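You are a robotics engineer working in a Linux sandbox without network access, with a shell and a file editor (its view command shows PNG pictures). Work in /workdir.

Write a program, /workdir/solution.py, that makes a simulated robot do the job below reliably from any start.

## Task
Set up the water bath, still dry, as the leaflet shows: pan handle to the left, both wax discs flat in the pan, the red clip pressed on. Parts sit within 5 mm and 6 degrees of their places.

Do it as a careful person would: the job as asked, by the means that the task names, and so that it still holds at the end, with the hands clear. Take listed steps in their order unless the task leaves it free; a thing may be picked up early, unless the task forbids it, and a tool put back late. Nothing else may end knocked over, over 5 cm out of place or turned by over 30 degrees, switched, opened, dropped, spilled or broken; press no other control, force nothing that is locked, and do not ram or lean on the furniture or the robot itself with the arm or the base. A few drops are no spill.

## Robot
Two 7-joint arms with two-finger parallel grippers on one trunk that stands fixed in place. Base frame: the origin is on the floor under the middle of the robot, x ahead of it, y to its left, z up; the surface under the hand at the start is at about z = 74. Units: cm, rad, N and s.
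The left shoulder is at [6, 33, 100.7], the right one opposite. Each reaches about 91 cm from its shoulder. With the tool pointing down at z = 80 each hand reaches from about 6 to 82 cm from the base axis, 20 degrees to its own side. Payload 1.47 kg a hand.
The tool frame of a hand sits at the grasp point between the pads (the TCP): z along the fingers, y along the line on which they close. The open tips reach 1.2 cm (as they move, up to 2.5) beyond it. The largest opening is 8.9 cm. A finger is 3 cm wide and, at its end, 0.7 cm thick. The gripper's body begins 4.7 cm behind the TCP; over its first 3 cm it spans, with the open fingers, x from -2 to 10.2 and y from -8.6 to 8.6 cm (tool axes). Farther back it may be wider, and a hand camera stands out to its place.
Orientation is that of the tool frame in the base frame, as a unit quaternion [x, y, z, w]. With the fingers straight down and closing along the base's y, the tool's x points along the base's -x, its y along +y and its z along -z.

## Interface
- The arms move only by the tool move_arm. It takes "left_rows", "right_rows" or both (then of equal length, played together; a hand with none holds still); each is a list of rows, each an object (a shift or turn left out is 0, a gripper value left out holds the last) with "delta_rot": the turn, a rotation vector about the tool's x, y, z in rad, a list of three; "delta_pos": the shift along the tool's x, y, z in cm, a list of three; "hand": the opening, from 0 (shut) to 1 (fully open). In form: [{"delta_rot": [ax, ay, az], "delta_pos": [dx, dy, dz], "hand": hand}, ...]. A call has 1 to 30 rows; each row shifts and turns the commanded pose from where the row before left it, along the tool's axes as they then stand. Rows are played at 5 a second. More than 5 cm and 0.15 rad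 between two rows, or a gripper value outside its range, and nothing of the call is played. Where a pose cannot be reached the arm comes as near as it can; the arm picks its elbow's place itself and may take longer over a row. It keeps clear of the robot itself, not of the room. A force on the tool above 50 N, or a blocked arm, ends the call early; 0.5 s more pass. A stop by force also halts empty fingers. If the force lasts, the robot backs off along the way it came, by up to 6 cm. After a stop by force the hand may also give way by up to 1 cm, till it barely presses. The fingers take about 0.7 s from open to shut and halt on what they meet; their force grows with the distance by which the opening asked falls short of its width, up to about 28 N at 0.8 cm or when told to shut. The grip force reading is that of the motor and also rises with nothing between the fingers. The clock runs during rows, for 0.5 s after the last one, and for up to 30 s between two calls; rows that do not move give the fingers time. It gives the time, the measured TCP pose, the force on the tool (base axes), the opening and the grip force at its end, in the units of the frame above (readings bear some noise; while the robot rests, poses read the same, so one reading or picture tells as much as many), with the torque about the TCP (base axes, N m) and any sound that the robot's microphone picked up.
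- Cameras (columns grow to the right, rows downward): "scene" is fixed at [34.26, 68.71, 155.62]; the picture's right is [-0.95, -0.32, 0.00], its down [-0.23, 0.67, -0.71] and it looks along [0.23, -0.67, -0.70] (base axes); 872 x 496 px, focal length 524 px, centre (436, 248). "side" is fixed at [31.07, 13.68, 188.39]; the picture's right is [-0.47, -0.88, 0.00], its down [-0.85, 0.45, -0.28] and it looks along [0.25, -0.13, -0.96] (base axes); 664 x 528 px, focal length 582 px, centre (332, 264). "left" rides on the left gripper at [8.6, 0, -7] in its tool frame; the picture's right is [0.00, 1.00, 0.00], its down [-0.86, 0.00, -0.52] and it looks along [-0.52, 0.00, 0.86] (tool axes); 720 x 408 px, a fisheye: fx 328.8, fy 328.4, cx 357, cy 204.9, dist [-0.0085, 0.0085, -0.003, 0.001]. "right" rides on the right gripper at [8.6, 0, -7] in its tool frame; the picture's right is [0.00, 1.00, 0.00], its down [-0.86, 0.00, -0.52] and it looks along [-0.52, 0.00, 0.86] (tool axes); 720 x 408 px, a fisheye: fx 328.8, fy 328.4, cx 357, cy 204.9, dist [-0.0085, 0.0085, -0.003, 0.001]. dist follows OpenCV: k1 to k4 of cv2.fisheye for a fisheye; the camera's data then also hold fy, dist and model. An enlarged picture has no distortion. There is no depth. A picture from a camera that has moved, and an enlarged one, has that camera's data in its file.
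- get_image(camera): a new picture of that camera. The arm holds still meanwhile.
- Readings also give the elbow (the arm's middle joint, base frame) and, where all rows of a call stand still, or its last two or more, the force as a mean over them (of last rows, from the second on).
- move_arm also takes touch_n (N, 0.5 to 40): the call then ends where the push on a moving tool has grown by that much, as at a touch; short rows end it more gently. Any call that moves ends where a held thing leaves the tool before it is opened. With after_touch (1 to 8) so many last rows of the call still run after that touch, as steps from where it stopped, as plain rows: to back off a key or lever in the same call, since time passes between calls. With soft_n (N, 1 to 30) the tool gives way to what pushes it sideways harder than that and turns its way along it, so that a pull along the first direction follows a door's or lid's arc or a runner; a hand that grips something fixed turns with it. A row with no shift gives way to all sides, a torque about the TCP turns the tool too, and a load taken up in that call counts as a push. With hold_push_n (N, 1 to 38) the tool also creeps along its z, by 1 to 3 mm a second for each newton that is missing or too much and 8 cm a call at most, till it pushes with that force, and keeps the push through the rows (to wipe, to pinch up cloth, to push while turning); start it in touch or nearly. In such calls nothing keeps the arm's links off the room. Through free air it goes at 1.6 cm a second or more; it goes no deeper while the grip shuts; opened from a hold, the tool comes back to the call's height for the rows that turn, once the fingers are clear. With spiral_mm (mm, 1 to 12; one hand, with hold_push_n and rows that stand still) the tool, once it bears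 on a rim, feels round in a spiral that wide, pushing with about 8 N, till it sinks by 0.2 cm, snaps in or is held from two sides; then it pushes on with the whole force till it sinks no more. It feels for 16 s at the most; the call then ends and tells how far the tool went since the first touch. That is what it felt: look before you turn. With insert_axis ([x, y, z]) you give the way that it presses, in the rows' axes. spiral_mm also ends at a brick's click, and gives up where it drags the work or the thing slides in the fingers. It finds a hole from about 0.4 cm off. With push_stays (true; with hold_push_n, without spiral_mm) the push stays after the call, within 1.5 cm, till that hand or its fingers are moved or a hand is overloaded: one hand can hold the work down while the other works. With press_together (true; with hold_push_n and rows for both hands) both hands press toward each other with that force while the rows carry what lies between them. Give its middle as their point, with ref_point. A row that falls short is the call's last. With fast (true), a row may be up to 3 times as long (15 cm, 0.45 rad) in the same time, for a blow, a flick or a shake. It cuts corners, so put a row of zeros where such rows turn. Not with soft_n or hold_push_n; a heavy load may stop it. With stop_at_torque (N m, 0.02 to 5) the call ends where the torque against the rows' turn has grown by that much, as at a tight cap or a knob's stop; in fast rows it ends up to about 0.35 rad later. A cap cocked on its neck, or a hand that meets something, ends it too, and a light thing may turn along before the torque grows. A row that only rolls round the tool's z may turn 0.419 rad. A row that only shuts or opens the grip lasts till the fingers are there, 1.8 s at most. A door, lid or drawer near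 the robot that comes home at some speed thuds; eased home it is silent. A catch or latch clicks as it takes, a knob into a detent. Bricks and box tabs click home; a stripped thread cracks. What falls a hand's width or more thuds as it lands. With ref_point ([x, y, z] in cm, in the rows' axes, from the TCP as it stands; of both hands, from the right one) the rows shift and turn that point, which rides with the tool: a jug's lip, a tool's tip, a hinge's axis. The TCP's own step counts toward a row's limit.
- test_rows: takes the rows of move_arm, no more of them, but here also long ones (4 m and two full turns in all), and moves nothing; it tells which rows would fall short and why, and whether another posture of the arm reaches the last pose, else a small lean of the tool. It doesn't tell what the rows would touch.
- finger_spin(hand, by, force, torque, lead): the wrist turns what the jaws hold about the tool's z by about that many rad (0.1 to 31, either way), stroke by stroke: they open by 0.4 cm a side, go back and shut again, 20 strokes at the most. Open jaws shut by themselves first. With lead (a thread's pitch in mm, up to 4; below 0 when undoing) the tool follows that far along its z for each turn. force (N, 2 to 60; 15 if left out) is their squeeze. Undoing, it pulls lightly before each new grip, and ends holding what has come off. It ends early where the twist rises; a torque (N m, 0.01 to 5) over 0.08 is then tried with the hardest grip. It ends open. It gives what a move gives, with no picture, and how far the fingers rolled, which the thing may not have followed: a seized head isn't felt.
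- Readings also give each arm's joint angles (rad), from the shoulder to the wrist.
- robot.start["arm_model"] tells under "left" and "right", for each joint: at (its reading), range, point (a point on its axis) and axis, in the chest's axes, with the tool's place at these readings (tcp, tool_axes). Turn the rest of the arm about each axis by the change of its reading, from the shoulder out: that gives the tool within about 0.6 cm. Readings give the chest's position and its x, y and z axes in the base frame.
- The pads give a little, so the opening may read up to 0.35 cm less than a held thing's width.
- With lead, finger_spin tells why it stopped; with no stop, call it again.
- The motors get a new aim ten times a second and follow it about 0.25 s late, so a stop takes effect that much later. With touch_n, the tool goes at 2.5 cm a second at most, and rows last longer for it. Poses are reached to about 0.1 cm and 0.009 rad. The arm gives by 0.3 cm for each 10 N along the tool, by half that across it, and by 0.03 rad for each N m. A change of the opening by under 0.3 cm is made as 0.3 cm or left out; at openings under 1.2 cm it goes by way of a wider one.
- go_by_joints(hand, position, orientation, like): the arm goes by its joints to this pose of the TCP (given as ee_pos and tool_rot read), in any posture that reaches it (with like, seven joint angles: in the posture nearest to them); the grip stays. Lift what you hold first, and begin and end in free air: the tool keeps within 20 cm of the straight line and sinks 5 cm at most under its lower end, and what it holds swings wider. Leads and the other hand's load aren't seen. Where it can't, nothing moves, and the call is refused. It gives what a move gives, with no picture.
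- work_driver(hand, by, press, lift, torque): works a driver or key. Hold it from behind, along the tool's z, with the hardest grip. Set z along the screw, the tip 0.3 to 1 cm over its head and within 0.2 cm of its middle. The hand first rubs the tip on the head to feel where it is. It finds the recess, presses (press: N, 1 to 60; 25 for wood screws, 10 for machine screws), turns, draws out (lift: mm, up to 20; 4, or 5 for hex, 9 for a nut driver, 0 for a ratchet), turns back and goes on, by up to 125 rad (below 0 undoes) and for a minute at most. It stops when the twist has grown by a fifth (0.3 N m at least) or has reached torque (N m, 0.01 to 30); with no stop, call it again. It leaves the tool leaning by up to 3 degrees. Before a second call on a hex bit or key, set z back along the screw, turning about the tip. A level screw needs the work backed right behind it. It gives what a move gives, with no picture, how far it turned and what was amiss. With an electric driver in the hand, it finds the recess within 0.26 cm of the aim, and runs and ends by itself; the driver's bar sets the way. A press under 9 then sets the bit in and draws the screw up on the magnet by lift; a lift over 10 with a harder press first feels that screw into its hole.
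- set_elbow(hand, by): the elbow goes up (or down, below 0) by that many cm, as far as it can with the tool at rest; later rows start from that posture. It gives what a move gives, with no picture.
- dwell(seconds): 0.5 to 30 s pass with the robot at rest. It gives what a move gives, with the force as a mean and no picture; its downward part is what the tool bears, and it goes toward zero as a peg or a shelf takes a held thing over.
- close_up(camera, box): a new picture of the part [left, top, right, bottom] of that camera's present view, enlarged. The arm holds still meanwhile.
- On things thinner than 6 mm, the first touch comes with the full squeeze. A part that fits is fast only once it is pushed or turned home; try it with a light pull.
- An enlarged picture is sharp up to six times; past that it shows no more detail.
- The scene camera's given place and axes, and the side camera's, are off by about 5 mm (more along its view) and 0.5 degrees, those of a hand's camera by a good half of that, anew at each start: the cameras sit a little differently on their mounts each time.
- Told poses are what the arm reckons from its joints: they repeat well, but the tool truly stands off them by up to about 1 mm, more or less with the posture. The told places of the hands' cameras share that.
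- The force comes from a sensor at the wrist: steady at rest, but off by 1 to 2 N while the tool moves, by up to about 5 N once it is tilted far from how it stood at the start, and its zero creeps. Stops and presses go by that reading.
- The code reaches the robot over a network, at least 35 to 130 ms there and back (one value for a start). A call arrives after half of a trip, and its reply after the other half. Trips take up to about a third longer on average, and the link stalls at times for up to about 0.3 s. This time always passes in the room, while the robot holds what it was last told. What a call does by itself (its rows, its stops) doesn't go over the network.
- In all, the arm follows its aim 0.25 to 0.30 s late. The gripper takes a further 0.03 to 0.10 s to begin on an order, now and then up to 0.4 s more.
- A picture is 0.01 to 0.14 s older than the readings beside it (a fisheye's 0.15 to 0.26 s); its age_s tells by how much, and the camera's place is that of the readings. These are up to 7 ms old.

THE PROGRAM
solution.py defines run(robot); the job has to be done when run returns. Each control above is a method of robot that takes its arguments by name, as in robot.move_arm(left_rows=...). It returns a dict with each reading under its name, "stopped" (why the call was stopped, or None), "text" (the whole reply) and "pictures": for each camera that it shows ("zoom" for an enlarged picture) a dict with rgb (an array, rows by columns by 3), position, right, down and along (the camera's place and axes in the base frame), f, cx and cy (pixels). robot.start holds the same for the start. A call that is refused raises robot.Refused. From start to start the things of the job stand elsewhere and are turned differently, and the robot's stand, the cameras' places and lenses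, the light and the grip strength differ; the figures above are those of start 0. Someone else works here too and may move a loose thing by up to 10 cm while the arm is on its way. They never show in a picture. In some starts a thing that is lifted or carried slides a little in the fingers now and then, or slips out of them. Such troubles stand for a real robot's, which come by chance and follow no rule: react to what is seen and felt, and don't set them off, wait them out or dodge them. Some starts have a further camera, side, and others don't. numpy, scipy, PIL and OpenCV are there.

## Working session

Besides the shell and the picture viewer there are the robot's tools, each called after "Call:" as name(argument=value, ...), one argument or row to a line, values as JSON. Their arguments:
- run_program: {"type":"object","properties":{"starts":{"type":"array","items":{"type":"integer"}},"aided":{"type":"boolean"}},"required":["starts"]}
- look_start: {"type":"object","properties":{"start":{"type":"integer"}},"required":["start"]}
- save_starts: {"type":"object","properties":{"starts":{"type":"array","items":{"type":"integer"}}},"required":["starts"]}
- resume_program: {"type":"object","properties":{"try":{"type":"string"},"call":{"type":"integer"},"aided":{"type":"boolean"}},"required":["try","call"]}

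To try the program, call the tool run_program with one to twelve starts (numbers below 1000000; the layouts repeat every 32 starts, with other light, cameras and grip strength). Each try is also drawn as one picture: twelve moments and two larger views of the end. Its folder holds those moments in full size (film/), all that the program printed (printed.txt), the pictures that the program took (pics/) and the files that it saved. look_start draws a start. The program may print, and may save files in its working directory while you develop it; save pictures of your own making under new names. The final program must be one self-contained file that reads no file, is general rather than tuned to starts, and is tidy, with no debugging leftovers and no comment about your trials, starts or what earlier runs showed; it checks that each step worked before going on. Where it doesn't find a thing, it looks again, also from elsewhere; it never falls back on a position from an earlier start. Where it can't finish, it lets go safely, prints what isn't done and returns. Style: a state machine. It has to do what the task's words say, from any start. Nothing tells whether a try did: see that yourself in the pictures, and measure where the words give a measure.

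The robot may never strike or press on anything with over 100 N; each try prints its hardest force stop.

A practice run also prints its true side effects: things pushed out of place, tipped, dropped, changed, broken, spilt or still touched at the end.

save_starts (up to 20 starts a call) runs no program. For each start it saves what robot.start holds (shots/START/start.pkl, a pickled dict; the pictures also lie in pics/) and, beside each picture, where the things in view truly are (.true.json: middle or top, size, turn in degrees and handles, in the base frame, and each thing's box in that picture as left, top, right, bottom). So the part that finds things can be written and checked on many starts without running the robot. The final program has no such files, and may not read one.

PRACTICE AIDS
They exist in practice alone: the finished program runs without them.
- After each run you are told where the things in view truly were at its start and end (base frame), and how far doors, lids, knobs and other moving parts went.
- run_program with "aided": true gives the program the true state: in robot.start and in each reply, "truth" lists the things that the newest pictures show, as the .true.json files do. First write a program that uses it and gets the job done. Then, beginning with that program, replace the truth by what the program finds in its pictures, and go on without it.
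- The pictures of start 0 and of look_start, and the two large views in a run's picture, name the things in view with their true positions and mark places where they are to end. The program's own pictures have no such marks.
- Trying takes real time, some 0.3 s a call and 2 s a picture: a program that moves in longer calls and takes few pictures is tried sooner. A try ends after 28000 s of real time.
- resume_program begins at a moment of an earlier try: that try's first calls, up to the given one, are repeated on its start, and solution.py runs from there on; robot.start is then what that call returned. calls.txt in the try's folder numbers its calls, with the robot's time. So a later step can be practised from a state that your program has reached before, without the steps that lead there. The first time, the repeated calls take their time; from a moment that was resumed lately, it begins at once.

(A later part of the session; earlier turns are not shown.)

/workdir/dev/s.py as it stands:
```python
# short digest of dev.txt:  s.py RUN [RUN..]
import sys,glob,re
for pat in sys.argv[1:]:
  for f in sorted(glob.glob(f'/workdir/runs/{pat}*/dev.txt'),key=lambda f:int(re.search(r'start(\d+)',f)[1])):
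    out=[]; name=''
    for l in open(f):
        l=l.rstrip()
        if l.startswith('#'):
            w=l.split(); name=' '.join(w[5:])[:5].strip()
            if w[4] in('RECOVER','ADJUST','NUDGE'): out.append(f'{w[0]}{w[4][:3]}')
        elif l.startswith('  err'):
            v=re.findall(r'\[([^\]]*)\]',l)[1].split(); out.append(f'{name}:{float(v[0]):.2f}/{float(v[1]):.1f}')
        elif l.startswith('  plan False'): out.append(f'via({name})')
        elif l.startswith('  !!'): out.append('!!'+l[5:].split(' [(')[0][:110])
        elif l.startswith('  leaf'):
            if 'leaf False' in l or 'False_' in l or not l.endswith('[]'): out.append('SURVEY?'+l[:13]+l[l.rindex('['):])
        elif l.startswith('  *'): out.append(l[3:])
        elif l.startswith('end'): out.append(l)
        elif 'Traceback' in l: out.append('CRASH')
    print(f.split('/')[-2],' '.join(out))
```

Call:
run_program(
  starts=[9,10,11,12,13,14,15,16,17,18,19,20],
)

```text
start 9: the program ran to its end; ended at 1510 s after 759 calls; force stops 0; side effects: none; picture: runs/039_start9/film.png
truly, at the start (base frame, cm): enamel pot middle [71.9, 36.7, 78.3], turned 48.0 degrees; trivet middle [49.2, 20.9, 76.1], turned 119.0 degrees; steam collar middle [72.0, -30.2, 76.7], turned -179.0 degrees; melting pan middle [52.3, -18.1, 80.4], turned 114.0 degrees; wax disc middle [62.3, 18.0, 76.1], turned -110.0 degrees; wax disc middle [72.5, 19.6, 76.1], turned -72.0 degrees; dial thermometer middle [48.7, -2.5, 77.2], turned 123.0 degrees; thermometer clip middle [64.5, -10.6, 76.9], turned -90.0 degrees; wax warmer middle [62.4, 3.0, 78.2], turned -90.0 degrees; yellow work board middle [62.0, 3.0, 76.9], turned -90.0 degrees
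truly, at the end (base frame, cm): enamel pot middle [62.6, 2.2, 84.1], turned 89.0 degrees; trivet middle [61.4, 3.0, 82.3], turned 150.0 degrees; steam collar middle [62.6, 2.4, 87.8], turned 90.0 degrees; melting pan middle [62.8, 7.5, 88.2], turned -90.0 degrees; wax disc middle [62.9, 2.6, 84.3], turned -5.0 degrees; wax disc middle [62.9, 2.9, 85.9], turned -164.0 degrees; dial thermometer middle [49.4, 2.5, 77.2], turned 179.0 degrees; thermometer clip middle [60.3, -8.0, 76.4], turned 176.0 degrees
pick: the right arm stopped in row 6 (right hand): the held thing left the tool; the commanded pose is now the measured one
carry: the right arm stopped in row 6 (right hand): the held thing left the tool; the commanded pose is now the measured one
plan: the clip cannot be grasped where it lies
plan: the clip cannot be grasped where it lies
plan: the clip cannot be grasped where it lies
plan: the clip cannot be grasped where it lies
plan: the clip cannot be grasped where it lies
Not done: the collar is not within its tolerance; the clip is not in place; the thermometer is not in place

start 10: the program ran to its end; ended at 823 s after 453 calls; force stops 0; side effects: none; picture: runs/039_start10/film.png
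truly, at the start (base frame, cm): enamel pot middle [67.5, 37.5, 78.3], turned -14.0 degrees; trivet middle [49.3, 37.4, 76.1], turned 42.0 degrees; steam collar middle [72.1, -32.7, 76.7], turned 131.0 degrees; melting pan middle [54.6, -41.6, 77.6], turned 94.0 degrees; wax disc middle [51.6, 18.2, 76.1], turned 100.0 degrees; wax disc middle [67.2, 18.2, 76.1], turned 160.0 degrees; dial thermometer middle [51.4, -9.7, 77.2], turned 23.0 degrees; thermometer clip middle [61.3, -8.9, 76.4], turned -88.0 degrees; wax warmer middle [62.4, 3.0, 78.2], turned -90.0 degrees; yellow work board middle [62.0, 3.0, 76.9], turned -90.0 degrees
truly, at the end (base frame, cm): enamel pot middle [63.1, 3.1, 84.1], turned -91.0 degrees; trivet middle [63.1, 1.7, 82.3], turned -90.0 degrees; steam collar middle [63.1, 3.1, 87.8], turned 90.0 degrees; melting pan middle [63.3, 7.8, 88.2], turned -92.0 degrees; wax disc middle [63.2, 2.9, 85.9], turned -168.0 degrees; wax disc middle [63.2, 2.9, 84.3], turned 174.0 degrees; dial thermometer middle [63.0, 0.1, 91.7], turned -175.0 degrees; thermometer clip middle [63.0, -0.7, 92.8], turned -93.0 degrees
The water bath is set up.

start 11: the program ran to its end; ended at 980 s after 569 calls; force stops 0; side effects: none; picture: runs/039_start11/film.png
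truly, at the start (base frame, cm): enamel pot middle [71.1, 35.4, 78.3], turned -90.0 degrees; trivet middle [49.2, 24.1, 76.1], turned -84.0 degrees; steam collar middle [72.3, -28.4, 76.7], turned -176.0 degrees; melting pan middle [51.3, -32.7, 80.4], turned -49.0 degrees; wax disc middle [48.8, 8.3, 76.1], turned 102.0 degrees; wax disc middle [63.0, 17.5, 76.1], turned -90.0 degrees; dial thermometer middle [74.8, -2.0, 77.2], turned -142.0 degrees; thermometer clip middle [64.6, -9.1, 76.4], turned 179.0 degrees; wax warmer middle [62.4, 3.0, 78.2], turned -90.0 degrees; yellow work board middle [62.0, 3.0, 76.9], turned -90.0 degrees
truly, at the end (base frame, cm): enamel pot middle [63.1, 2.9, 84.1], turned -90.0 degrees; trivet middle [63.1, 1.6, 82.3], turned -90.0 degrees; steam collar middle [63.0, 3.0, 87.8], turned -90.0 degrees; melting pan middle [63.1, 7.7, 88.2], turned -90.0 degrees; wax disc middle [63.0, 2.9, 84.3], turned -139.0 degrees; wax disc middle [63.1, 2.8, 85.9], turned -106.0 degrees; dial thermometer middle [63.0, -0.1, 91.7], turned -20.0 degrees; thermometer clip middle [63.0, -0.9, 92.8], turned -90.0 degrees
pick: the right arm stopped in row 6 (right hand): the held thing left the tool; the commanded pose is now the measured one
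The water bath is set up.

start 12: the program ran to its end; ended at 1060 s after 577 calls; force stops 0; side effects: none; picture: runs/039_start12/film.png
truly, at the start (base frame, cm): enamel pot middle [65.3, 34.9, 78.3], turned -151.0 degrees; trivet middle [44.1, 30.1, 75.7], turned 139.0 degrees; steam collar middle [71.5, -37.5, 76.7], turned 7.0 degrees; melting pan middle [51.6, -30.8, 80.4], turned -58.0 degrees; wax disc middle [51.5, 9.5, 76.1], turned 92.0 degrees; wax disc middle [63.0, 12.5, 76.1], turned -90.0 degrees; dial thermometer middle [73.1, -17.4, 77.2], turned 102.0 degrees; thermometer clip middle [60.9, -16.1, 76.4], turned -127.0 degrees; wax warmer middle [62.4, -2.0, 78.2], turned -90.0 degrees; yellow work board middle [62.0, -2.0, 76.9], turned -90.0 degrees
truly, at the end (base frame, cm): enamel pot middle [63.0, -2.0, 84.1], turned -90.0 degrees; trivet middle [61.9, -1.3, 82.3], turned 150.0 degrees; steam collar middle [63.0, -1.9, 87.8], turned 91.0 degrees; melting pan middle [63.1, 3.1, 88.2], turned -91.0 degrees; wax disc middle [62.9, -1.8, 85.9], turned 120.0 degrees; wax disc middle [63.3, -1.7, 84.3], turned -121.0 degrees; dial thermometer middle [63.1, -4.5, 91.7], turned 116.0 degrees; thermometer clip middle [63.0, -5.4, 92.8], turned -91.0 degrees
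pick: the pan is not where it was
The water bath is set up.

start 13: the program ran to its end; ended at 1150 s after 643 calls; force stops 0; side effects: none; picture: runs/039_start13/film.png
truly, at the start (base frame, cm): enamel pot middle [74.7, 33.2, 78.3], turned -158.0 degrees; trivet middle [54.5, 25.5, 76.1], turned -94.0 degrees; steam collar middle [73.5, -33.6, 76.7], turned 77.0 degrees; melting pan middle [56.3, -37.9, 80.4], turned 97.0 degrees; wax disc middle [58.5, 12.5, 76.1], turned -90.0 degrees; wax disc middle [78.8, 12.7, 76.1], turned 86.0 degrees; dial thermometer middle [70.5, -19.0, 77.2], turned 143.0 degrees; thermometer clip middle [64.2, -13.1, 76.4], turned -7.0 degrees; wax warmer middle [67.4, -2.0, 78.2], turned -90.0 degrees; yellow work board middle [67.0, -2.0, 76.9], turned -90.0 degrees
truly, at the end (base frame, cm): enamel pot middle [68.1, -1.9, 84.1], turned 90.0 degrees; trivet middle [66.9, -1.2, 82.3], turned 150.0 degrees; steam collar middle [68.1, -1.9, 87.8], turned 90.0 degrees; melting pan middle [68.1, 3.0, 88.2], turned -90.0 degrees; wax disc middle [67.6, -1.2, 84.3], turned -105.0 degrees; wax disc middle [68.1, -1.8, 85.9], turned -156.0 degrees; dial thermometer middle [68.1, -4.7, 91.7], turned 164.0 degrees; thermometer clip middle [68.1, -5.6, 92.8], turned -91.0 degrees
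nudge: the right hand finds no free way
nudge: the right hand finds no free way
Not done: the lower wax disc is not within its tolerance

start 14: the program ran to its end; ended at 993 s after 554 calls; force stops 0; side effects: none; picture: runs/039_start14/film.png
truly, at the start (base frame, cm): enamel pot middle [69.5, 31.5, 78.3], turned 0.0 degrees; trivet middle [45.9, 29.6, 76.1], turned 106.0 degrees; steam collar middle [69.3, -33.9, 76.7], turned -155.0 degrees; melting pan middle [52.5, -22.2, 80.4], turned -90.0 degrees; wax disc middle [45.2, 18.3, 75.8], turned 159.0 degrees; wax disc middle [63.0, 17.5, 76.1], turned -90.0 degrees; dial thermometer middle [53.1, -8.5, 77.2], turned 12.0 degrees; thermometer clip middle [61.4, -9.9, 76.4], turned -110.0 degrees; wax warmer middle [62.4, 3.0, 78.2], turned -90.0 degrees; yellow work board middle [62.0, 3.0, 76.9], turned -90.0 degrees
truly, at the end (base frame, cm): enamel pot middle [63.1, 2.9, 84.1], turned 90.0 degrees; trivet middle [63.2, 1.6, 82.3], turned -90.0 degrees; steam collar middle [63.2, 3.0, 87.8], turned -90.0 degrees; melting pan middle [63.2, 7.8, 88.2], turned -90.0 degrees; wax disc middle [63.0, 2.9, 85.9], turned 12.0 degrees; wax disc middle [63.2, 2.9, 84.3], turned 135.0 degrees; dial thermometer middle [63.1, 0.2, 91.7], turned -154.0 degrees; thermometer clip middle [63.2, -0.8, 92.8], turned -89.0 degrees
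The water bath is set up.

start 15: the program ran to its end; ended at 1252 s after 670 calls; force stops 0; side effects: none; picture: runs/039_start15/film.png
truly, at the start (base frame, cm): enamel pot middle [72.2, 26.6, 78.3], turned 162.0 degrees; trivet middle [52.4, 21.0, 76.1], turned -156.0 degrees; steam collar middle [69.0, -40.3, 76.7], turned -93.0 degrees; melting pan middle [53.5, -36.6, 80.4], turned 83.0 degrees; wax disc middle [61.7, 7.0, 76.1], turned 122.0 degrees; wax disc middle [70.6, 7.6, 76.1], turned -96.0 degrees; dial thermometer middle [49.4, -13.7, 77.2], turned 129.0 degrees; thermometer clip middle [75.9, -17.3, 76.4], turned 134.0 degrees; wax warmer middle [62.4, -7.0, 78.2], turned -90.0 degrees
truly, at the end (base frame, cm): enamel pot middle [62.9, -6.9, 84.1], turned 90.0 degrees; trivet middle [62.9, -8.3, 82.3], turned -90.0 degrees; steam collar middle [63.0, -6.8, 87.8], turned -90.0 degrees; melting pan middle [63.0, -2.0, 88.2], turned -91.0 degrees; wax disc middle [62.8, -6.9, 85.9], turned 126.0 degrees; wax disc middle [62.9, -6.9, 84.3], turned -88.0 degrees; dial thermometer middle [62.9, -9.7, 91.7], turned -13.0 degrees; thermometer clip middle [62.9, -10.5, 92.8], turned -91.0 degrees
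align: the left hand cannot look at the thermometer
align: the left hand cannot look at the thermometer
The water bath is set up.

start 16: the program ran to its end; ended at 156 s after 73 calls; force stops 0; side effects: none; picture: runs/039_start16/film.png
truly, at the start (base frame, cm): enamel pot middle [76.4, 36.0, 78.3], turned 77.0 degrees; trivet middle [50.4, 33.1, 76.1], turned 28.0 degrees; steam collar middle [69.0, -25.5, 76.7], turned -90.0 degrees; melting pan middle [48.8, -28.0, 80.4], turned 35.0 degrees; wax disc middle [53.6, 19.8, 76.1], turned -179.0 degrees; wax disc middle [67.3, 19.0, 76.1], turned 176.0 degrees; dial thermometer middle [75.0, -9.0, 77.2], turned -162.0 degrees; thermometer clip middle [60.4, -9.6, 76.4], turned -74.0 degrees; wax warmer middle [62.4, 3.0, 78.2], turned -90.0 degrees; yellow work board middle [62.0, 3.0, 76.9], turned -90.0 degrees
truly, at the end (base frame, cm): enamel pot middle [76.4, 36.0, 78.3], turned 77.0 degrees; trivet middle [50.4, 33.1, 76.1], turned 28.0 degrees; steam collar middle [69.0, -25.5, 76.7], turned -90.0 degrees; melting pan middle [48.8, -28.0, 80.4], turned 35.0 degrees; wax disc middle [53.6, 19.8, 76.1], turned -179.0 degrees; wax disc middle [67.3, 19.0, 76.1], turned 176.0 degrees; dial thermometer middle [72.0, -5.7, 79.7], turned -161.0 degrees; thermometer clip middle [60.4, -9.6, 76.4], turned -74.0 degrees
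set_down: there is no place to set the thermometer down
recover: there is no place to set the thermometer down
recover: there is no place to set the thermometer down
recover: there is no place to set the thermometer down
recover: there is no place to set the thermometer down
recover: there is no place to set the thermometer down
recover: there is no place to set the thermometer down
Not done: the pot is not in place; the trivet is not in place; the collar is not in place; the pan is not in place; the lower wax disc is not in place; the upper wax disc is not in place; the clip is not in place; the thermometer is not in place

start 17: the program ran to its end; ended at 926 s after 507 calls; force stops 0; side effects: none; picture: runs/039_start17/film.png
truly, at the start (base frame, cm): enamel pot middle [70.6, 41.9, 78.3], turned 176.0 degrees; trivet middle [52.3, 42.4, 76.1], turned -69.0 degrees; steam collar middle [71.7, -23.1, 76.7], turned -178.0 degrees; melting pan middle [51.4, -36.3, 77.7], turned 55.0 degrees; wax disc middle [47.7, 19.7, 76.1], turned 22.0 degrees; wax disc middle [65.8, 23.0, 76.1], turned 172.0 degrees; dial thermometer middle [54.2, -6.8, 77.2], turned 123.0 degrees; thermometer clip middle [67.3, -3.6, 76.4], turned -93.0 degrees; wax warmer middle [62.4, 8.0, 78.2], turned -90.0 degrees; yellow work board middle [62.0, 8.0, 76.9], turned -90.0 degrees
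truly, at the end (base frame, cm): enamel pot middle [63.0, 8.1, 84.1], turned -90.0 degrees; trivet middle [63.0, 6.7, 82.3], turned -90.0 degrees; steam collar middle [63.1, 8.0, 87.8], turned -90.0 degrees; melting pan middle [63.1, 13.0, 88.2], turned -92.0 degrees; wax disc middle [63.1, 8.2, 84.3], turned 51.0 degrees; wax disc middle [62.9, 8.3, 85.9], turned 121.0 degrees; dial thermometer middle [62.9, 5.4, 91.7], turned -155.0 degrees; thermometer clip middle [62.9, 4.4, 92.8], turned -92.0 degrees
The water bath is set up.

start 18: the program ran to its end; ended at 1233 s after 634 calls; force stops 0; side effects: none; picture: runs/039_start18/film.png
truly, at the start (base frame, cm): enamel pot middle [74.8, 29.1, 78.3], turned -157.0 degrees; trivet middle [47.2, 31.6, 76.0], turned -171.0 degrees; steam collar middle [69.0, -37.4, 76.7], turned 108.0 degrees; melting pan middle [52.5, -32.2, 80.4], turned -90.0 degrees; wax disc middle [53.2, 11.1, 76.1], turned -45.0 degrees; wax disc middle [72.9, 7.6, 76.1], turned 57.0 degrees; dial thermometer middle [74.6, -2.2, 77.2], turned 27.0 degrees; thermometer clip middle [54.6, -18.5, 76.4], turned 68.0 degrees; wax warmer middle [62.4, -7.0, 78.2], turned -90.0 degrees; yellow work board middle [62.0, -7.0, 76.9], turned -90.0 degrees
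truly, at the end (base frame, cm): enamel pot middle [63.1, -7.0, 84.1], turned 90.0 degrees; trivet middle [64.3, -6.3, 82.3], turned 30.0 degrees; steam collar middle [63.1, -7.0, 87.8], turned 90.0 degrees; melting pan middle [63.0, -2.1, 88.2], turned -90.0 degrees; wax disc middle [62.9, -6.9, 85.9], turned 8.0 degrees; wax disc middle [62.9, -6.9, 84.3], turned 39.0 degrees; dial thermometer middle [66.3, 16.9, 77.2], turned -180.0 degrees; thermometer clip middle [43.2, -26.6, 75.1], turned 136.0 degrees
pick: the right arm stopped in row 6 (right hand): the held thing left the tool; the commanded pose is now the measured one
pick: the right arm stopped in row 6 (right hand): the held thing left the tool; the commanded pose is now the measured one
carry: the right arm stopped in row 4 (right hand): the held thing left the tool; the commanded pose is now the measured one
check: the clip is not where it was
check: the clip is not where it was
set_down: the left arm stopped in row 3 (left hand): the held thing left the tool; the commanded pose is now the measured one
plan: the clip cannot be grasped where it lies
Not done: the clip is not in place; the thermometer is not in place

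start 19: the program ran to its end; ended at 591 s after 323 calls; force stops 0; side effects: none; picture: runs/039_start19/film.png
truly, at the start (base frame, cm): enamel pot middle [72.1, 27.2, 78.3], turned 176.0 degrees; trivet middle [55.9, 34.1, 76.1], turned -174.0 degrees; steam collar middle [75.0, -27.2, 76.7], turned 85.0 degrees; melting pan middle [59.0, -23.3, 80.4], turned -83.0 degrees; wax disc middle [54.3, 10.7, 76.1], turned -157.0 degrees; wax disc middle [68.0, 12.5, 76.1], turned -90.0 degrees; dial thermometer middle [75.4, 10.8, 77.2], turned 71.0 degrees; thermometer clip middle [74.4, -13.7, 76.4], turned 156.0 degrees; wax warmer middle [67.4, -2.0, 78.2], turned -90.0 degrees
truly, at the end (base frame, cm): enamel pot middle [68.1, -1.9, 84.1], turned 90.0 degrees; trivet middle [68.0, -3.3, 82.3], turned -90.0 degrees; steam collar middle [68.1, -1.9, 87.8], turned 90.0 degrees; melting pan middle [57.7, -19.6, 78.9], turned -83.0 degrees; wax disc middle [54.3, 10.7, 76.1], turned -157.0 degrees; wax disc middle [55.2, 22.1, 76.1], turned -90.0 degrees; dial thermometer middle [63.0, 10.0, 77.2], turned -90.0 degrees; thermometer clip middle [55.2, -14.2, 76.3], turned 136.0 degrees; wax warmer middle [67.4, -2.0, 78.2], turned -90.0 degrees; yellow work board middle [67.0, -2.0, 76.9], turned -90.0 degrees
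pick: the fingers met something on their way to the thermometer
carry: the right arm stopped in row 7 (right hand): the held thing left the tool; the commanded pose is now the measured one
pick: the right arm stopped in row 8 (right hand): the held thing left the tool; the commanded pose is now the measured one
survey: the right hand finds no free way
survey: the right hand finds no free way
survey: the right hand finds no free way
survey: the right hand finds no free way
Not done: the pan is not in place; the lower wax disc is not in place; the upper wax disc is not in place; the clip is not in place; the thermometer is not in place

start 20: the program ran to its end; ended at 1276 s after 713 calls; force stops 0; side effects: none; picture: runs/039_start20/film.png
truly, at the start (base frame, cm): enamel pot middle [69.4, 48.3, 78.3], turned -139.0 degrees; trivet middle [48.6, 41.6, 76.1], turned -29.0 degrees; steam collar middle [69.0, -15.5, 76.7], turned -90.0 degrees; melting pan middle [49.5, -15.5, 80.4], turned 52.0 degrees; wax disc middle [53.5, 27.5, 76.1], turned -90.0 degrees; wax disc middle [72.9, 25.6, 76.1], turned 1.0 degrees; dial thermometer middle [74.5, 8.7, 77.2], turned 52.0 degrees; thermometer clip middle [61.3, -1.0, 76.4], turned 100.0 degrees; wax warmer middle [62.4, 13.0, 78.2], turned -90.0 degrees; yellow work board middle [62.0, 13.0, 76.9], turned -90.0 degrees
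truly, at the end (base frame, cm): enamel pot middle [63.1, 12.9, 84.1], turned -90.0 degrees; trivet middle [63.1, 11.5, 82.3], turned -90.0 degrees; steam collar middle [63.2, 12.9, 87.8], turned -90.0 degrees; melting pan middle [63.1, 17.8, 88.2], turned -90.0 degrees; wax disc middle [63.2, 13.0, 84.3], turned 180.0 degrees; wax disc middle [63.1, 13.1, 85.9], turned 46.0 degrees; dial thermometer middle [63.1, 10.1, 91.7], turned -11.0 degrees; thermometer clip middle [63.1, 9.3, 92.8], turned -90.0 degrees
pick: the collar is not where it was
place: the clip catches on its way down
The water bath is set up.
```

```bash
cd /workdir && ls && wc -l src/*.py && python3 dev/s.py 039 | head -300
```

```text
dev
pics
runs
shots
solution.py
src
start0
tmp
    19 src/00_head.py
   295 src/10_geometry.py
   115 src/20_shapes.py
   185 src/30_edges.py
   243 src/40_search.py
   220 src/50_arm.py
   242 src/60_parts.py
   287 src/70_planner.py
   332 src/80_skills.py
   281 src/90_job.py
  2219 total
039_start9 via(lower) via(therm) pot:0.11/3.1 #128ADJ trive:0.17/0.1 !!Trouble('the right arm stopped in row 6 (right hand): the held thing left the tool; the commanded pose is now  #205REC colla:0.14/0.2 pan:0.16/0.3 lower:0.12/0.0 upper:0.75/0.0 #385NUD upper:0.26/0.0 #399NUD upper:0.17/0.0 !!Trouble('the right arm stopped in row 6 (right hand): the held thing left the tool; the commanded pose is now  #441REC #503ADJ #503ADJ #540NUD upper:0.05/0.0 !!Trouble('the clip cannot be grasped where it lies') #564REC !!Trouble('the clip cannot be grasped where it lies') #612REC !!Trouble('the clip cannot be grasped where it lies') #660REC !!Trouble('the clip cannot be grasped where it lies') #709REC !!Trouble('the clip cannot be grasped where it lies')  FINAL pot:0.35/0.2 tri:0.13/0.1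 col:0.72/0.4 pan:0.11/0.0 low:0.25/0.3 upp:0.06/0.0 cli:NO the:NO end #759 t1510 w1366
039_start10 pot:0.17/0.8 trive:0.09/0.1 colla:0.12/0.2 pan:0.12/0.1 lower:0.21/0.0 upper:0.62/0.0 #263NUD upper:0.19/0.0 clip:0.09/0.5 therm:0.16/0.0  FINAL pot:0.17/0.8 tri:0.11/0.1 col:0.16/0.3 pan:0.13/2.0 low:0.20/0.0 upp:0.20/0.0 cli:0.15/0.4 the:0.15/0.0 end #453 t823 w852
039_start11 via(upper) via(clip) via(therm) pot:0.16/0.6 trive:0.11/0.3 !!Trouble('the right arm stopped in row 6 (right hand): the held thing left the tool; the commanded pose is now  #197REC colla:0.09/0.5 pan:0.07/0.5 lower:0.08/0.0 upper:0.09/0.0 clip:0.15/2.7 therm:0.20/0.0  FINAL pot:0.21/0.6 tri:0.07/0.3 col:0.03/0.5 pan:0.16/0.5 low:0.09/0.0 upp:0.16/0.0 cli:0.15/0.3 the:0.22/1.6 end #569 t980 w1023
039_start12 via(lower) pot:0.07/0.3 trive:0.13/0.5 colla:0.09/0.4 !!Lost('the pan is not where it was') #189REC via(pan) pan:0.10/0.3 lower:0.04/0.0 upper:0.38/0.0 #357NUD upper:0.32/0.0 #371NUD upper:0.14/0.0 clip:0.08/2.4 via(therm) therm:0.29/0.0  FINAL pot:0.09/0.3 tri:0.15/0.5 col:0.07/0.5 pan:0.23/0.6 low:0.25/0.0 upp:0.20/0.0 cli:0.25/0.6 the:0.27/0.0 end #577 t1060 w1081
039_start13 via(upper) via(therm) pot:0.13/0.1 trive:0.12/0.1 colla:0.28/0.2 #196ADJ pan:0.18/1.0 lower:0.89/0.0 upper:0.15/0.0 #332NUD !!Trouble('the right hand finds no free way') #333REC #373NUD !!Trouble('the right hand finds no free way') #374REC #413NUD clip:0.13/3.8 therm:0.32/0.0 #597ADJ  FINAL pot:0.17/0.1 tri:0.12/0.1 col:0.07/0.1 pan:0.11/0.1 low:0.94/0.4 upp:0.20/0.0 cli:0.35/1.7 the:0.40/0.4 end #643 t1150 w1138
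039_start14 via(lower) via(clip) pot:0.12/0.5 trive:0.12/0.0 colla:0.22/0.2 pan:0.17/0.2 lower:0.23/0.0 upper:0.84/0.0 #304NUD upper:0.18/0.0 #319NUD upper:0.05/0.0 clip:0.09/1.5 therm:0.23/1.1 #511ADJ  FINAL pot:0.19/0.5 tri:0.13/0.0 col:0.21/0.3 pan:0.10/0.1 low:0.14/0.1 upp:0.09/0.0 cli:0.25/1.3 the:0.28/1.1 end #554 t993 w1010
039_start15 via(upper) via(therm) pot:0.09/0.3 trive:0.08/0.4 colla:0.11/0.2 pan:0.10/0.1 lower:0.21/0.0 upper:0.39/0.0 #307NUD upper:0.27/0.0 #320NUD upper:0.11/0.0 clip:0.15/2.2 !!Trouble('the left hand cannot look at the thermometer') #457REC !!Trouble('the left hand cannot look at the thermometer') #537REC therm:0.03/0.0  FINAL pot:0.09/0.3 tri:0.09/0.4 col:0.13/0.0 pan:0.09/0.6 low:0.14/0.0 upp:0.19/0.0 cli:0.09/0.1 the:0.05/0.0 end #670 t1252 w1195
039_start16 via(therm) !!Trouble('there is no place to set the thermometer down') #54REC !!Trouble('there is no place to set the thermometer down') #56REC !!Trouble('there is no place to set the thermometer down') #58REC !!Trouble('there is no place to set the thermometer down') #60REC !!Trouble('there is no place to set the thermometer down') #62REC !!Trouble('there is no place to set the thermometer down') #64REC !!Trouble('there is no place to set the thermometer down')  FINAL pot:NO tri:NO col:NO pan:NO low:NO upp:NO cli:NO the:NO end #73 t156 w248
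039_start17 via(upper) via(therm) pot:0.14/0.2 trive:0.09/0.3 colla:0.26/0.1 #198ADJ pan:0.12/0.7 lower:0.14/0.0 upper:0.14/0.0 clip:0.21/4.0 therm:0.35/0.0  FINAL pot:0.12/0.2 tri:0.09/0.3 col:0.23/0.3 pan:0.16/1.7 low:0.16/0.0 upp:0.21/0.0 cli:0.33/1.3 the:0.31/0.0 end #507 t926 w944
039_start18 via(therm) pot:0.15/0.0 trive:0.15/0.1 !!Trouble('the right arm stopped in row 6 (right hand): the held thing left the tool; the commanded pose is now  #151REC colla:0.14/0.4 pan:0.11/0.6 lower:0.10/0.0 upper:0.64/0.0 #329NUD upper:0.09/0.0 !!Trouble('the right arm stopped in row 6 (right hand): the held thing left the tool; the commanded pose is now  #362REC !!Trouble('the right arm stopped in row 4 (right hand): the held thing left the tool; the commanded pose is now  #424REC !!Lost('the clip is not where it was') #474REC !!Lost('the clip is not where it was') #523REC via(clip) !!Trouble('the left arm stopped in row 3 (left hand): the held thing left the tool; the commanded pose is now th #585REC !!Trouble('the clip cannot be grasped where it lies')  FINAL pot:0.25/0.0 tri:0.12/0.3 col:0.16/0.4 pan:0.09/0.5 low:0.11/0.0 upp:0.10/0.0 cli:NO the:NO end #634 t1233 w1127
039_start19 via(upper) via(clip) via(therm) !!Lost('the fingers met something on their way to the thermometer') #93REC via(therm) pot:0.17/0.1 trive:0.09/0.2 !!Trouble('the right arm stopped in row 7 (right hand): the held thing left the tool; the commanded pose is now  #232REC colla:0.20/0.2 !!Trouble('the right arm stopped in row 8 (right hand): the held thing left the tool; the commanded pose is now  #317REC !!Trouble('the right hand finds no free way') #319REC !!Trouble('the right hand finds no free way') #320REC !!Trouble('the right hand finds no free way') #321REC !!Trouble('the right hand finds no free way')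  FINAL pot:0.20/0.0 tri:0.05/0.0 col:0.20/0.2 pan:NO low:NO upp:NO cli:NO the:NO end #323 t591 w611
039_start20 via(therm) pot:0.12/0.1 trive:0.09/0.1 !!Lost('the collar is not where it was') #146REC colla:0.15/0.2 pan:0.05/0.1 lower:0.15/0.0 upper:0.55/0.0 #329NUD upper:0.26/0.0 #342NUD upper:0.16/0.0 !!Trouble('the clip catches on its way down') #457REC clip:0.04/3.2 therm:0.31/0.0 #670ADJ  FINAL pot:0.19/0.1 tri:0.14/0.1 col:0.17/0.2 pan:0.06/0.1 low:0.14/0.1 upp:0.22/0.0 cli:0.36/0.8 the:0.33/0.1 end #713 t1276 w1318
```

```bash
cd /workdir && cat src/00_head.py src/10_geometry.py src/20_shapes.py
```

```text
"""Set up the water bath as its leaflet shows it.

The parts are found by fitting edge models to close-ups of the hand cameras.  Grasps and
places are chosen against a collision and reach model, and a state machine puts the parts
on in the leaflet's order, checking each one.  Units: cm, N, rad.
"""
import heapq
import itertools
from contextlib import suppress
from dataclasses import dataclass, field
from enum import Enum, auto
from functools import cached_property, lru_cache

import cv2
import numpy as np
from scipy import ndimage
from scipy.spatial import ConvexHull
from scipy.spatial.transform import Rotation


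# ---------------------------------------------------------------------------------------------
# Poses and solids
# ---------------------------------------------------------------------------------------------

EX, EY, EZ = np.eye(3)
DEG = np.pi / 180


def unit(v):
    v = np.asarray(v, float)
    return v / np.maximum(np.linalg.norm(v, axis=-1, keepdims=True), 1e-12)


def wrap(angle, period=2 * np.pi):
    return (angle + period / 2) % period - period / 2


def turn(rotvec):
    return Rotation.from_rotvec(rotvec).as_matrix()


def rotvec(R):
    return Rotation.from_matrix(R).as_rotvec()


def turn_onto(a, b):
    """The smallest rotation that takes direction a to direction b."""
    axis = np.cross(a, b)
    if np.linalg.norm(axis) < 1e-9:
        axis = np.cross(a, EX if abs(a[0]) < 0.9 else EY)
    return turn(unit(axis) * angle_between(a, b))


def angle_between(a, b):
    return np.arccos(np.clip(np.sum(unit(a) * unit(b), axis=-1), -1, 1))


def pose(p=(0, 0, 0), R=None):
    T = np.eye(4)
    T[:3, 3] = p
    if R is not None:
        T[:3, :3] = R
    return T


def inverse(T):
    return pose(-T[:3, :3].T @ T[:3, 3], T[:3, :3].T)


def apply(T, points):
    return np.asarray(points, float) @ T[:3, :3].T + T[:3, 3]


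def shifted(T, shift):
    return pose(T[:3, 3] + shift, T[:3, :3])


def nudged(T, step, about):
    """T shifted by step[:3] and turned by step[3:] about a point."""
    R = turn(step[3:])
    return pose(about + step[:3] + R @ (T[:3, 3] - about), R @ T[:3, :3])


def blend(a, b, share):
    return pose(a[:3, 3] + share * (b[:3, 3] - a[:3, 3]),
                a[:3, :3] @ turn(share * rotvec(a[:3, :3].T @ b[:3, :3])))


def separation(a, b):
    """The distance and the angle between two poses."""
    return np.linalg.norm(a[:3, 3] - b[:3, 3]), np.linalg.norm(rotvec(a[:3, :3].T @ b[:3, :3]))


def heading(T):
    return np.arctan2(T[1, 0], T[0, 0])


def tilt(T):
    return angle_between(T[:3, 2], EZ)


def levelled(T, centre):
    """T turned about a point of its own frame till its z stands upright."""
    return nudged(T, np.concatenate([np.zeros(3), rotvec(turn_onto(T[:3, 2], EZ))]), apply(T, centre))


def ring_points(count):
    a = np.arange(count) * 2 * np.pi / count
    return np.stack([np.cos(a), np.sin(a), 0 * a], axis=1)


def edge_rows(points, tangent, face_a, face_b, crease):
    """Edge samples as rows: point, tangent, the normals of both faces, and whether the edge
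    shows where it is no outline."""
    columns = [np.broadcast_to(c, np.shape(points)) for c in (points, tangent, face_a, face_b)]
    return np.hstack(columns + [np.full((len(points), 1), float(crease))])


def line_points(a, b, spacing):
    count = max(1, int(np.linalg.norm(b - a) / spacing + 0.37))
    return a + np.outer((np.arange(count) + 0.5) / count, b - a)


class Tube:
    """A hollow or full cylinder along z.  `rims` names the circles that show as edges: outer
    (o) or inner (i), top (t) or bottom (b)."""

    def __init__(self, inner, outer, z0, z1, at=(0, 0), rims="ot ob it ib", sides=True):
        self.inner, self.outer, self.z0, self.z1 = inner, outer, z0, z1
        self.at = np.array([at[0], at[1], 0.0])
        self.rims, self.sides = rims.split(), sides

    def edges(self, spacing):
        rows = []
        for rim in self.rims:
            radius, side = (self.outer, 1) if rim[0] == "o" else (self.inner, -1)
            z, face = (self.z1, EZ) if rim[1] == "t" else (self.z0, -EZ)
            if radius > 0:
                out = ring_points(max(12, int(2 * np.pi * radius / spacing + 0.37)))
                rows.append(edge_rows(self.at + radius * out + z * EZ, np.cross(EZ, out),
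                                      face, side * out, True))
        if self.sides:
            half = turn(EZ * np.pi / 64)
            for out in ring_points(64):
                foot = self.at + self.outer * out
                line = line_points(foot + self.z0 * EZ, foot + self.z1 * EZ, spacing)
                rows.append(edge_rows(line, EZ, half @ out, half.T @ out, False))
        return rows

    def distance(self, points):
        r = np.hypot(points[..., 0] - self.at[0], points[..., 1] - self.at[1])
        dr = np.maximum(r - self.outer, self.inner - r) if self.inner else r - self.outer
        dz = np.maximum(points[..., 2] - self.z1, self.z0 - points[..., 2])
        return np.hypot(np.maximum(dr, 0), np.maximum(dz, 0)) + np.minimum(np.maximum(dr, dz), 0)

    def blocks(self, points, eye, grow):
        """Which of the lines from the points to the eye pass through the solid."""
        start, way = points - self.at, eye - points
        dz = np.where(np.abs(way[:, 2]) < 1e-9, 1e-9, way[:, 2])
        ta, tb = (self.z0 - grow - start[:, 2]) / dz, (self.z1 + grow - start[:, 2]) / dz
        a = np.sum(way[:, :2] ** 2, axis=1) + 1e-12
        mid = -np.sum(way[:, :2] * start[:, :2], axis=1) / a
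        miss = np.sum((start[:, :2] + mid[:, None] * way[:, :2]) ** 2, axis=1)
        half = np.sqrt(np.maximum((self.outer + grow) ** 2 - miss, 0) / a)
        near = np.maximum(np.maximum(np.minimum(ta, tb), mid - half), 0)
        far = np.minimum(np.minimum(np.maximum(ta, tb), mid + half), 1)
        if not self.inner:
            return near < far
        half = np.sqrt(np.maximum((self.inner - grow) ** 2 - miss, 0) / a)
        return (near < far) & ((near < mid - half) | (far > mid + half))

    def outline(self):
        ring = self.at + self.outer * ring_points(24)
        return np.vstack([ring + self.z0 * EZ, ring + self.z1 * EZ])

    def skin(self, spacing):
        spacing = min(spacing, 0.8)
        levels = np.linspace(self.z0, self.z1, int((self.z1 - self.z0) / spacing) + 2)
        radii = np.linspace(self.inner, self.outer, int((self.outer - self.inner) / spacing) + 2)
        circles = [(self.outer, z) for z in levels]
        circles += [(r, z) for r in radii[:-1] for z in (self.z0, self.z1)]
        return np.vstack([self.at + r * ring_points(int(2 * np.pi * r / spacing) + 4) + z * EZ
                          for r, z in circles])


class Hull:
    """The convex hull of some corners.  `shows` is "all", "outline" or "none"."""

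    def __init__(self, corners, shows="all"):
        self.hull = ConvexHull(np.asarray(corners, float))
        self.planes = np.unique(np.round(self.hull.equations, 6), axis=0)
        self.shows = shows

    def _lines(self):
        hull = self.hull
        for i, (triangle, neighbours) in enumerate(zip(hull.simplices, hull.neighbors)):
            for k, j in enumerate(neighbours):
                na, nb = hull.equations[i, :3], hull.equations[j, :3]
                if i < j and na @ nb < 0.9999:
                    ends = sorted(np.delete(triangle, k))
                    yield ends, na, nb

    def edges(self, spacing):
        rows = []
        if self.shows != "none":
            for ends, na, nb in sorted(self._lines(), key=lambda line: line[0]):
                a, b = self.hull.points[ends]
                if np.linalg.norm(b - a) > spacing / 2:
                    rows.append(edge_rows(line_points(a, b, spacing), unit(b - a), na, nb,
                                          self.shows == "all" and na @ nb < 0.6))
        return rows

    def distance(self, points):
        return np.max(points @ self.planes[:, :3].T + self.planes[:, 3], axis=-1)

    def blocks(self, points, eye, grow):
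        height = points @ self.planes[:, :3].T + self.planes[:, 3] - grow
        rate = (eye - points) @ self.planes[:, :3].T
        t = -height / np.where(np.abs(rate) < 1e-9, 1e-9, rate)
        leaving = rate > -1e-9
        near = np.maximum(np.where(leaving, 0, t).max(axis=1), 0)
        far = np.minimum(np.where(leaving, t, 1).min(axis=1), 1)
        return near < far

    def outline(self):
        return self.hull.points[self.hull.vertices]

    def skin(self, spacing):
        points = [self.outline()]
        points += [line_points(*self.hull.points[ends], spacing) for ends, _, _ in self._lines()]
        for a, b, c in self.hull.points[self.hull.simplices]:
            n = int(np.sqrt(np.linalg.norm(np.cross(b - a, c - a))) / spacing) + 1
            points += [[a + (b - a) * i / n + (c - a) * j / n]
                       for i in range(1, n) for j in range(1, n - i + 1)]
        return np.vstack(points)


def box_corners(x, y, z):
    return np.array(list(itertools.product(x, y, z)), float)


def box(x, y, z, shows="all", bevel=0.0, yaw=0.0):
    """A box between pairs of limits, its edges cut back by `bevel`, turned about z."""
    if bevel:
        limits = np.sort([x, y, z], axis=1)
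        inset = limits + [bevel, -bevel]
        corners = np.vstack([box_corners(*[limits[k] if k == axis else inset[k] for k in range(3)])
                             for axis in range(3)])
    else:
        corners = box_corners(x, y, z)
    return Hull(corners @ turn(EZ * yaw).T, shows)


def prism(outline, z0, z1, shows="all"):
    return Hull([(x, y, z) for x, y in outline for z in (z0, z1)], shows)


def both(value):
    return -value, value


class Shape:
    """A rigid thing: solids in its own frame, with samples of its edges and of its skin.
    `marks` add edges but no matter."""

    def __init__(self, solids, spacing=0.4, marks=()):
        self.solids, self.spacing, self.marks = list(solids), spacing, list(marks)
        outlines = [solid.outline() for solid in self.solids]
        self.bounds = [(o.min(axis=0), o.max(axis=0)) for o in outlines]
        self.outline = np.vstack(outlines)
        self.centre = (self.outline.min(axis=0) + self.outline.max(axis=0)) / 2
        self.radius = np.linalg.norm(self.outline - self.centre, axis=1).max()

    @cached_property
    def edges(self):
        return np.vstack([rows for solid in self.solids + self.marks
                          for rows in solid.edges(self.spacing)])

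    @cached_property
    def skin(self):
        return np.vstack([solid.skin(np.clip(np.linalg.norm(high - low) / 12, 0.4, 2.5))
                          for solid, (low, high) in zip(self.solids, self.bounds)])

    def gap_to(self, points, most):
        """The least distance from the points to the shape, up to `most`."""
        points = points[np.sum((points - self.centre) ** 2, axis=1) < (self.radius + most) ** 2]
        for solid, (low, high) in zip(self.solids, self.bounds):
            near = points[np.all((points > low - abs(most)) & (points < high + abs(most)), axis=1)]
            if len(near):
                most = min(most, solid.distance(near).min())
        return most

    def blocks(self, points, eye, grow):
        way = eye - points
        along = np.sum((self.centre - points) * way, axis=1) / np.sum(way ** 2, axis=1)
        nearest = points + np.clip(along, 0, 1)[:, None] * way
        near = np.linalg.norm(nearest - self.centre, axis=1) < self.radius + grow
        hidden = np.zeros(len(points), bool)
        if near.any():
            hidden[near] = np.any([s.blocks(points[near], eye, grow) for s in self.solids], axis=0)
        return hidden


def clearance(shape, T, things, most):
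    """The least distance, up to `most`, between a shape at pose T and (shape, pose) pairs."""
    centre, least = apply(T, shape.centre), most
    for other, place in things:
        if np.linalg.norm(apply(place, other.centre) - centre) < shape.radius + other.radius + least:
            relative = inverse(place) @ T
            gap = other.gap_to(apply(relative, shape.skin), max(least, 1.0))
            if gap < 1.0 and other.radius < 20:
                gap = shape.gap_to(apply(inverse(relative), other.skin), gap)
            least = min(least, gap)
    return least

# ---------------------------------------------------------------------------------------------
# The things and the hand.  A part's origin is the middle of its foot.  In the finished bath all
# parts have the warmer's axes: x to the robot's right, y away from it.
# ---------------------------------------------------------------------------------------------

PLATE_TOP, BOARD_THICKNESS = 5.75, 1.3
PAN_FLARE, TAB_X, TAB_TOP = 0.087, 4.635, 10.2
SLOT_X, EYE_X, CLIP_TOP = 0.962, -0.83, 2.2
STEM_LENGTH = 7.6

WARMER = Shape([Tube(0, 6.43, 4.9, PLATE_TOP - 0.1, rims="ot", sides=False),
                box(both(7.47), both(7.47), (0.53, 4.92), "outline", bevel=0.5),
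                box((2.4, 4.5), (-8.8, -7.4), (1.4, 3.5), "none")], 0.5)
BOARD = Shape([box(both(38), (-17, 15), (-BOARD_THICKNESS, 0))], 1.0)
TABLE = Shape([box(both(90), (-21, 60), (-9, -BOARD_THICKNESS), "none")])
BLOCK = Shape([box((12, 15), (8, 11), (0, 4.6))], 0.2)
PEG = Shape([box((14.35, 14.65), (0.8, 2.2), (0, 1.9))], 0.1)


def leaflet_shape(half_width, height=26.5):
    """The leaning leaflet; its origin is the middle of its front lower edge."""
    depth = 0.71 * height
    face = [(x, y, z) for x in both(half_width) for y, z in ((0, 0), (depth, height))]
    return Shape([Hull(face + [(x, depth + 1, 0) for x in both(half_width)], "outline")], 1.0)


LEAFLET = leaflet_shape(21)
LEAFLET_ROOM, LEAFLET_ROOM_PLACE = leaflet_shape(38), pose((0, 16, -BOARD_THICKNESS))

POT = Shape([Tube(6.9, 7.16, 5.7, 5.92, rims="ot it", sides=False),
             Tube(6.9, 7.05, 0.5, 5.7, rims=""),
             Tube(0, 6.9, 0, 0.25, rims="", sides=False)]
            + [box(both(1.54), (s * 7.0, s * 8.73), (3.75, 5.1), "outline", bevel=0.15)
               for s in both(1)], 0.5)
TRIVET = Shape([Tube(2.575, 3.79, 0, 1.62)]
               + [box((3.5, 6.5), both(0.27), (0, 1.6), yaw=k * 120 * DEG) for k in range(3)], 0.3)
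COLLAR = Shape([Tube(4.58, 7.6, 0.8, 1.04, rims="ot it", sides=False),
                Tube(6.2, 6.7, 0, 0.8, rims="", sides=False)]
               + [Tube(0, 0.78, 1.04, 2.72, at=(0, s * 6.4), rims="ot") for s in both(1)], 0.4,
               marks=[Tube(4.39, 5, 0.75, 1, rims="ib", sides=False)])
PAN = Shape([Tube(4.23, 4.48, 8.2, 8.41, rims="ot it", sides=False),
             Tube(0, 3.7, 0, 0.22, rims="", sides=False)]
            + [Tube(3.6 + PAN_FLARE * z, 3.73 + PAN_FLARE * z, z, z + 2, rims="", sides=False)
               for z in (0.3, 2.3, 4.3, 6.2)]
            + [Hull(np.vstack([box_corners((4.487, 4.783), both(0.68), (7.1, TAB_TOP - 0.18)),
                               box_corners((4.487, 4.783), both(0.5), (TAB_TOP,))])),
               box((-14.45, -5.83), both(0.87), (7.14, 8.51), "outline", bevel=0.25),
               box((-6, -4.3), both(0.59), (7.75, 7.98))], 0.25,
            marks=[Hull(np.vstack([3.75 * ring_points(48), 4.48 * ring_points(48) + 8.41 * EZ]), "outline"),
                   Tube(3.57, 5, 0.27, 1, rims="ib", sides=False)])
DISC = Shape([Tube(0, 2.6, 0.15, 1.45, sides=False), Tube(0, 2.45, 0, 1.6, sides=False)], 0.3)
CLIP = Shape([box((0.274, 1.65), both(1.18), (0, CLIP_TOP)),
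              prism([(x, s * y) for x, y in ((0.32, 0.8), (-1.23, 0.8), (-1.63, 0.4))
                     for s in both(1)], 1.03, CLIP_TOP + 0.03)], 0.12,
             marks=[Tube(0, 0.47, 1, CLIP_TOP + 0.03, at=(EYE_X, 0), rims="ot", sides=False)])
THERMOMETER = Shape([Tube(0, 1.89, 0, 1.22), Tube(0, 0.42, -1.0, 0.02, rims=""),
                     Tube(0, 0.14, 0.5 - STEM_LENGTH, -0.5, rims=""),
                     Hull(np.vstack([0.14 * ring_points(12) + (0.5 - STEM_LENGTH) * EZ,
                                     [-STEM_LENGTH * EZ]]), "outline")], 0.2)

FULL_GAP, PAD_CORNER = 8.9, 1.4
CAMERA_MOUNT = pose((8.625, 0, -7.09), turn(-31.144 * DEG * EY) @ turn(90 * DEG * EZ))
HAND_BODY = Hull(np.vstack([box_corners(both(2.3), both(5.05), (-4.7,)),
                            box_corners(both(3.8), both(5.05), (-16,))]), "none")
WRIST = [box((-5.8, -3.3), both(1.6), (-12, -8.2), "none"),
         Hull(apply(CAMERA_MOUNT, box_corners(both(1.5), both(1.5), (-2.9, 0.2))), "none"),
         Hull(np.vstack([box_corners((3, 4), both(0.7), (-13.2, -11.6)),
                         box_corners((8.5, 10), both(0.7), (-10, -8.2))]), "none"),
         Tube(0, 4.8, -21, -15, rims="", sides=False),
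         prism(10 * ring_points(8)[:, :2], -30, -20, "none")]


def finger_reach(gap):
    """How far the fingertips stand beyond the TCP at an opening."""
    return np.sqrt(5.5 ** 2 - (gap / 2 - 0.9) ** 2) - 3.04


def finger_solids(gap, side):
    y, tip = gap / 2, finger_reach(gap)

    def slab(half_outline, y0, y1):
        return Hull([(s * x, side * (y + dy), tip - depth) for x, depth in half_outline
                     for s in both(1) for dy in (y0, y1)], "outline")

    def link(joints, radius, half_width, shows):
        return Hull([(x, side * (cy + a), cz + b) for x in both(half_width) for cy, cz in joints
                     for a, b, _ in radius * ring_points(12)], shows)

    pivot = (y + 2.6, tip - 6.05)
    inner_pivot = (y + 1.09, tip - 4.58)
    swing = unit(np.subtract(pivot, (3.5, -9.09)))
    knuckle = pivot + 1.6 * swing[::-1] * [1, -1] - 0.5 * swing
    return [slab([(1.57, 3.99), (1.57, 0.37), (1.46, 0.11), (1.2, 0)], 0.2, 0.69),
            slab([(1.545, 3.86), (1.545, 0.33), (1.3, 0.09)], 0.01, 0.2),
            slab([(0.73, 4.2), (0.73, 1.38), (0.63, 1.01), (0.37, 0.75), (0, 0.65)], 0.69, 1.4),
            link([inner_pivot, (2, -7.59)], 0.6, 1.32, "outline"),
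            link([inner_pivot, pivot], 0.68, 0.9, "none"),
            link([pivot, knuckle, (4.5, -9.09)], 0.7, 0.7, "none")]


@lru_cache(maxsize=None)
def _hand_shape(gap, whole):
    return Shape(finger_solids(gap, 1) + finger_solids(gap, -1) + [HAND_BODY] + WRIST * whole, 0.15)


def fingers_shape(gap):
    """What the hand's own camera can see of it."""
    return _hand_shape(round(float(gap), 2), False)


def hand_shape(gap):
    """All that must keep clear of things."""
    return _hand_shape(round(float(gap), 1), True)
```

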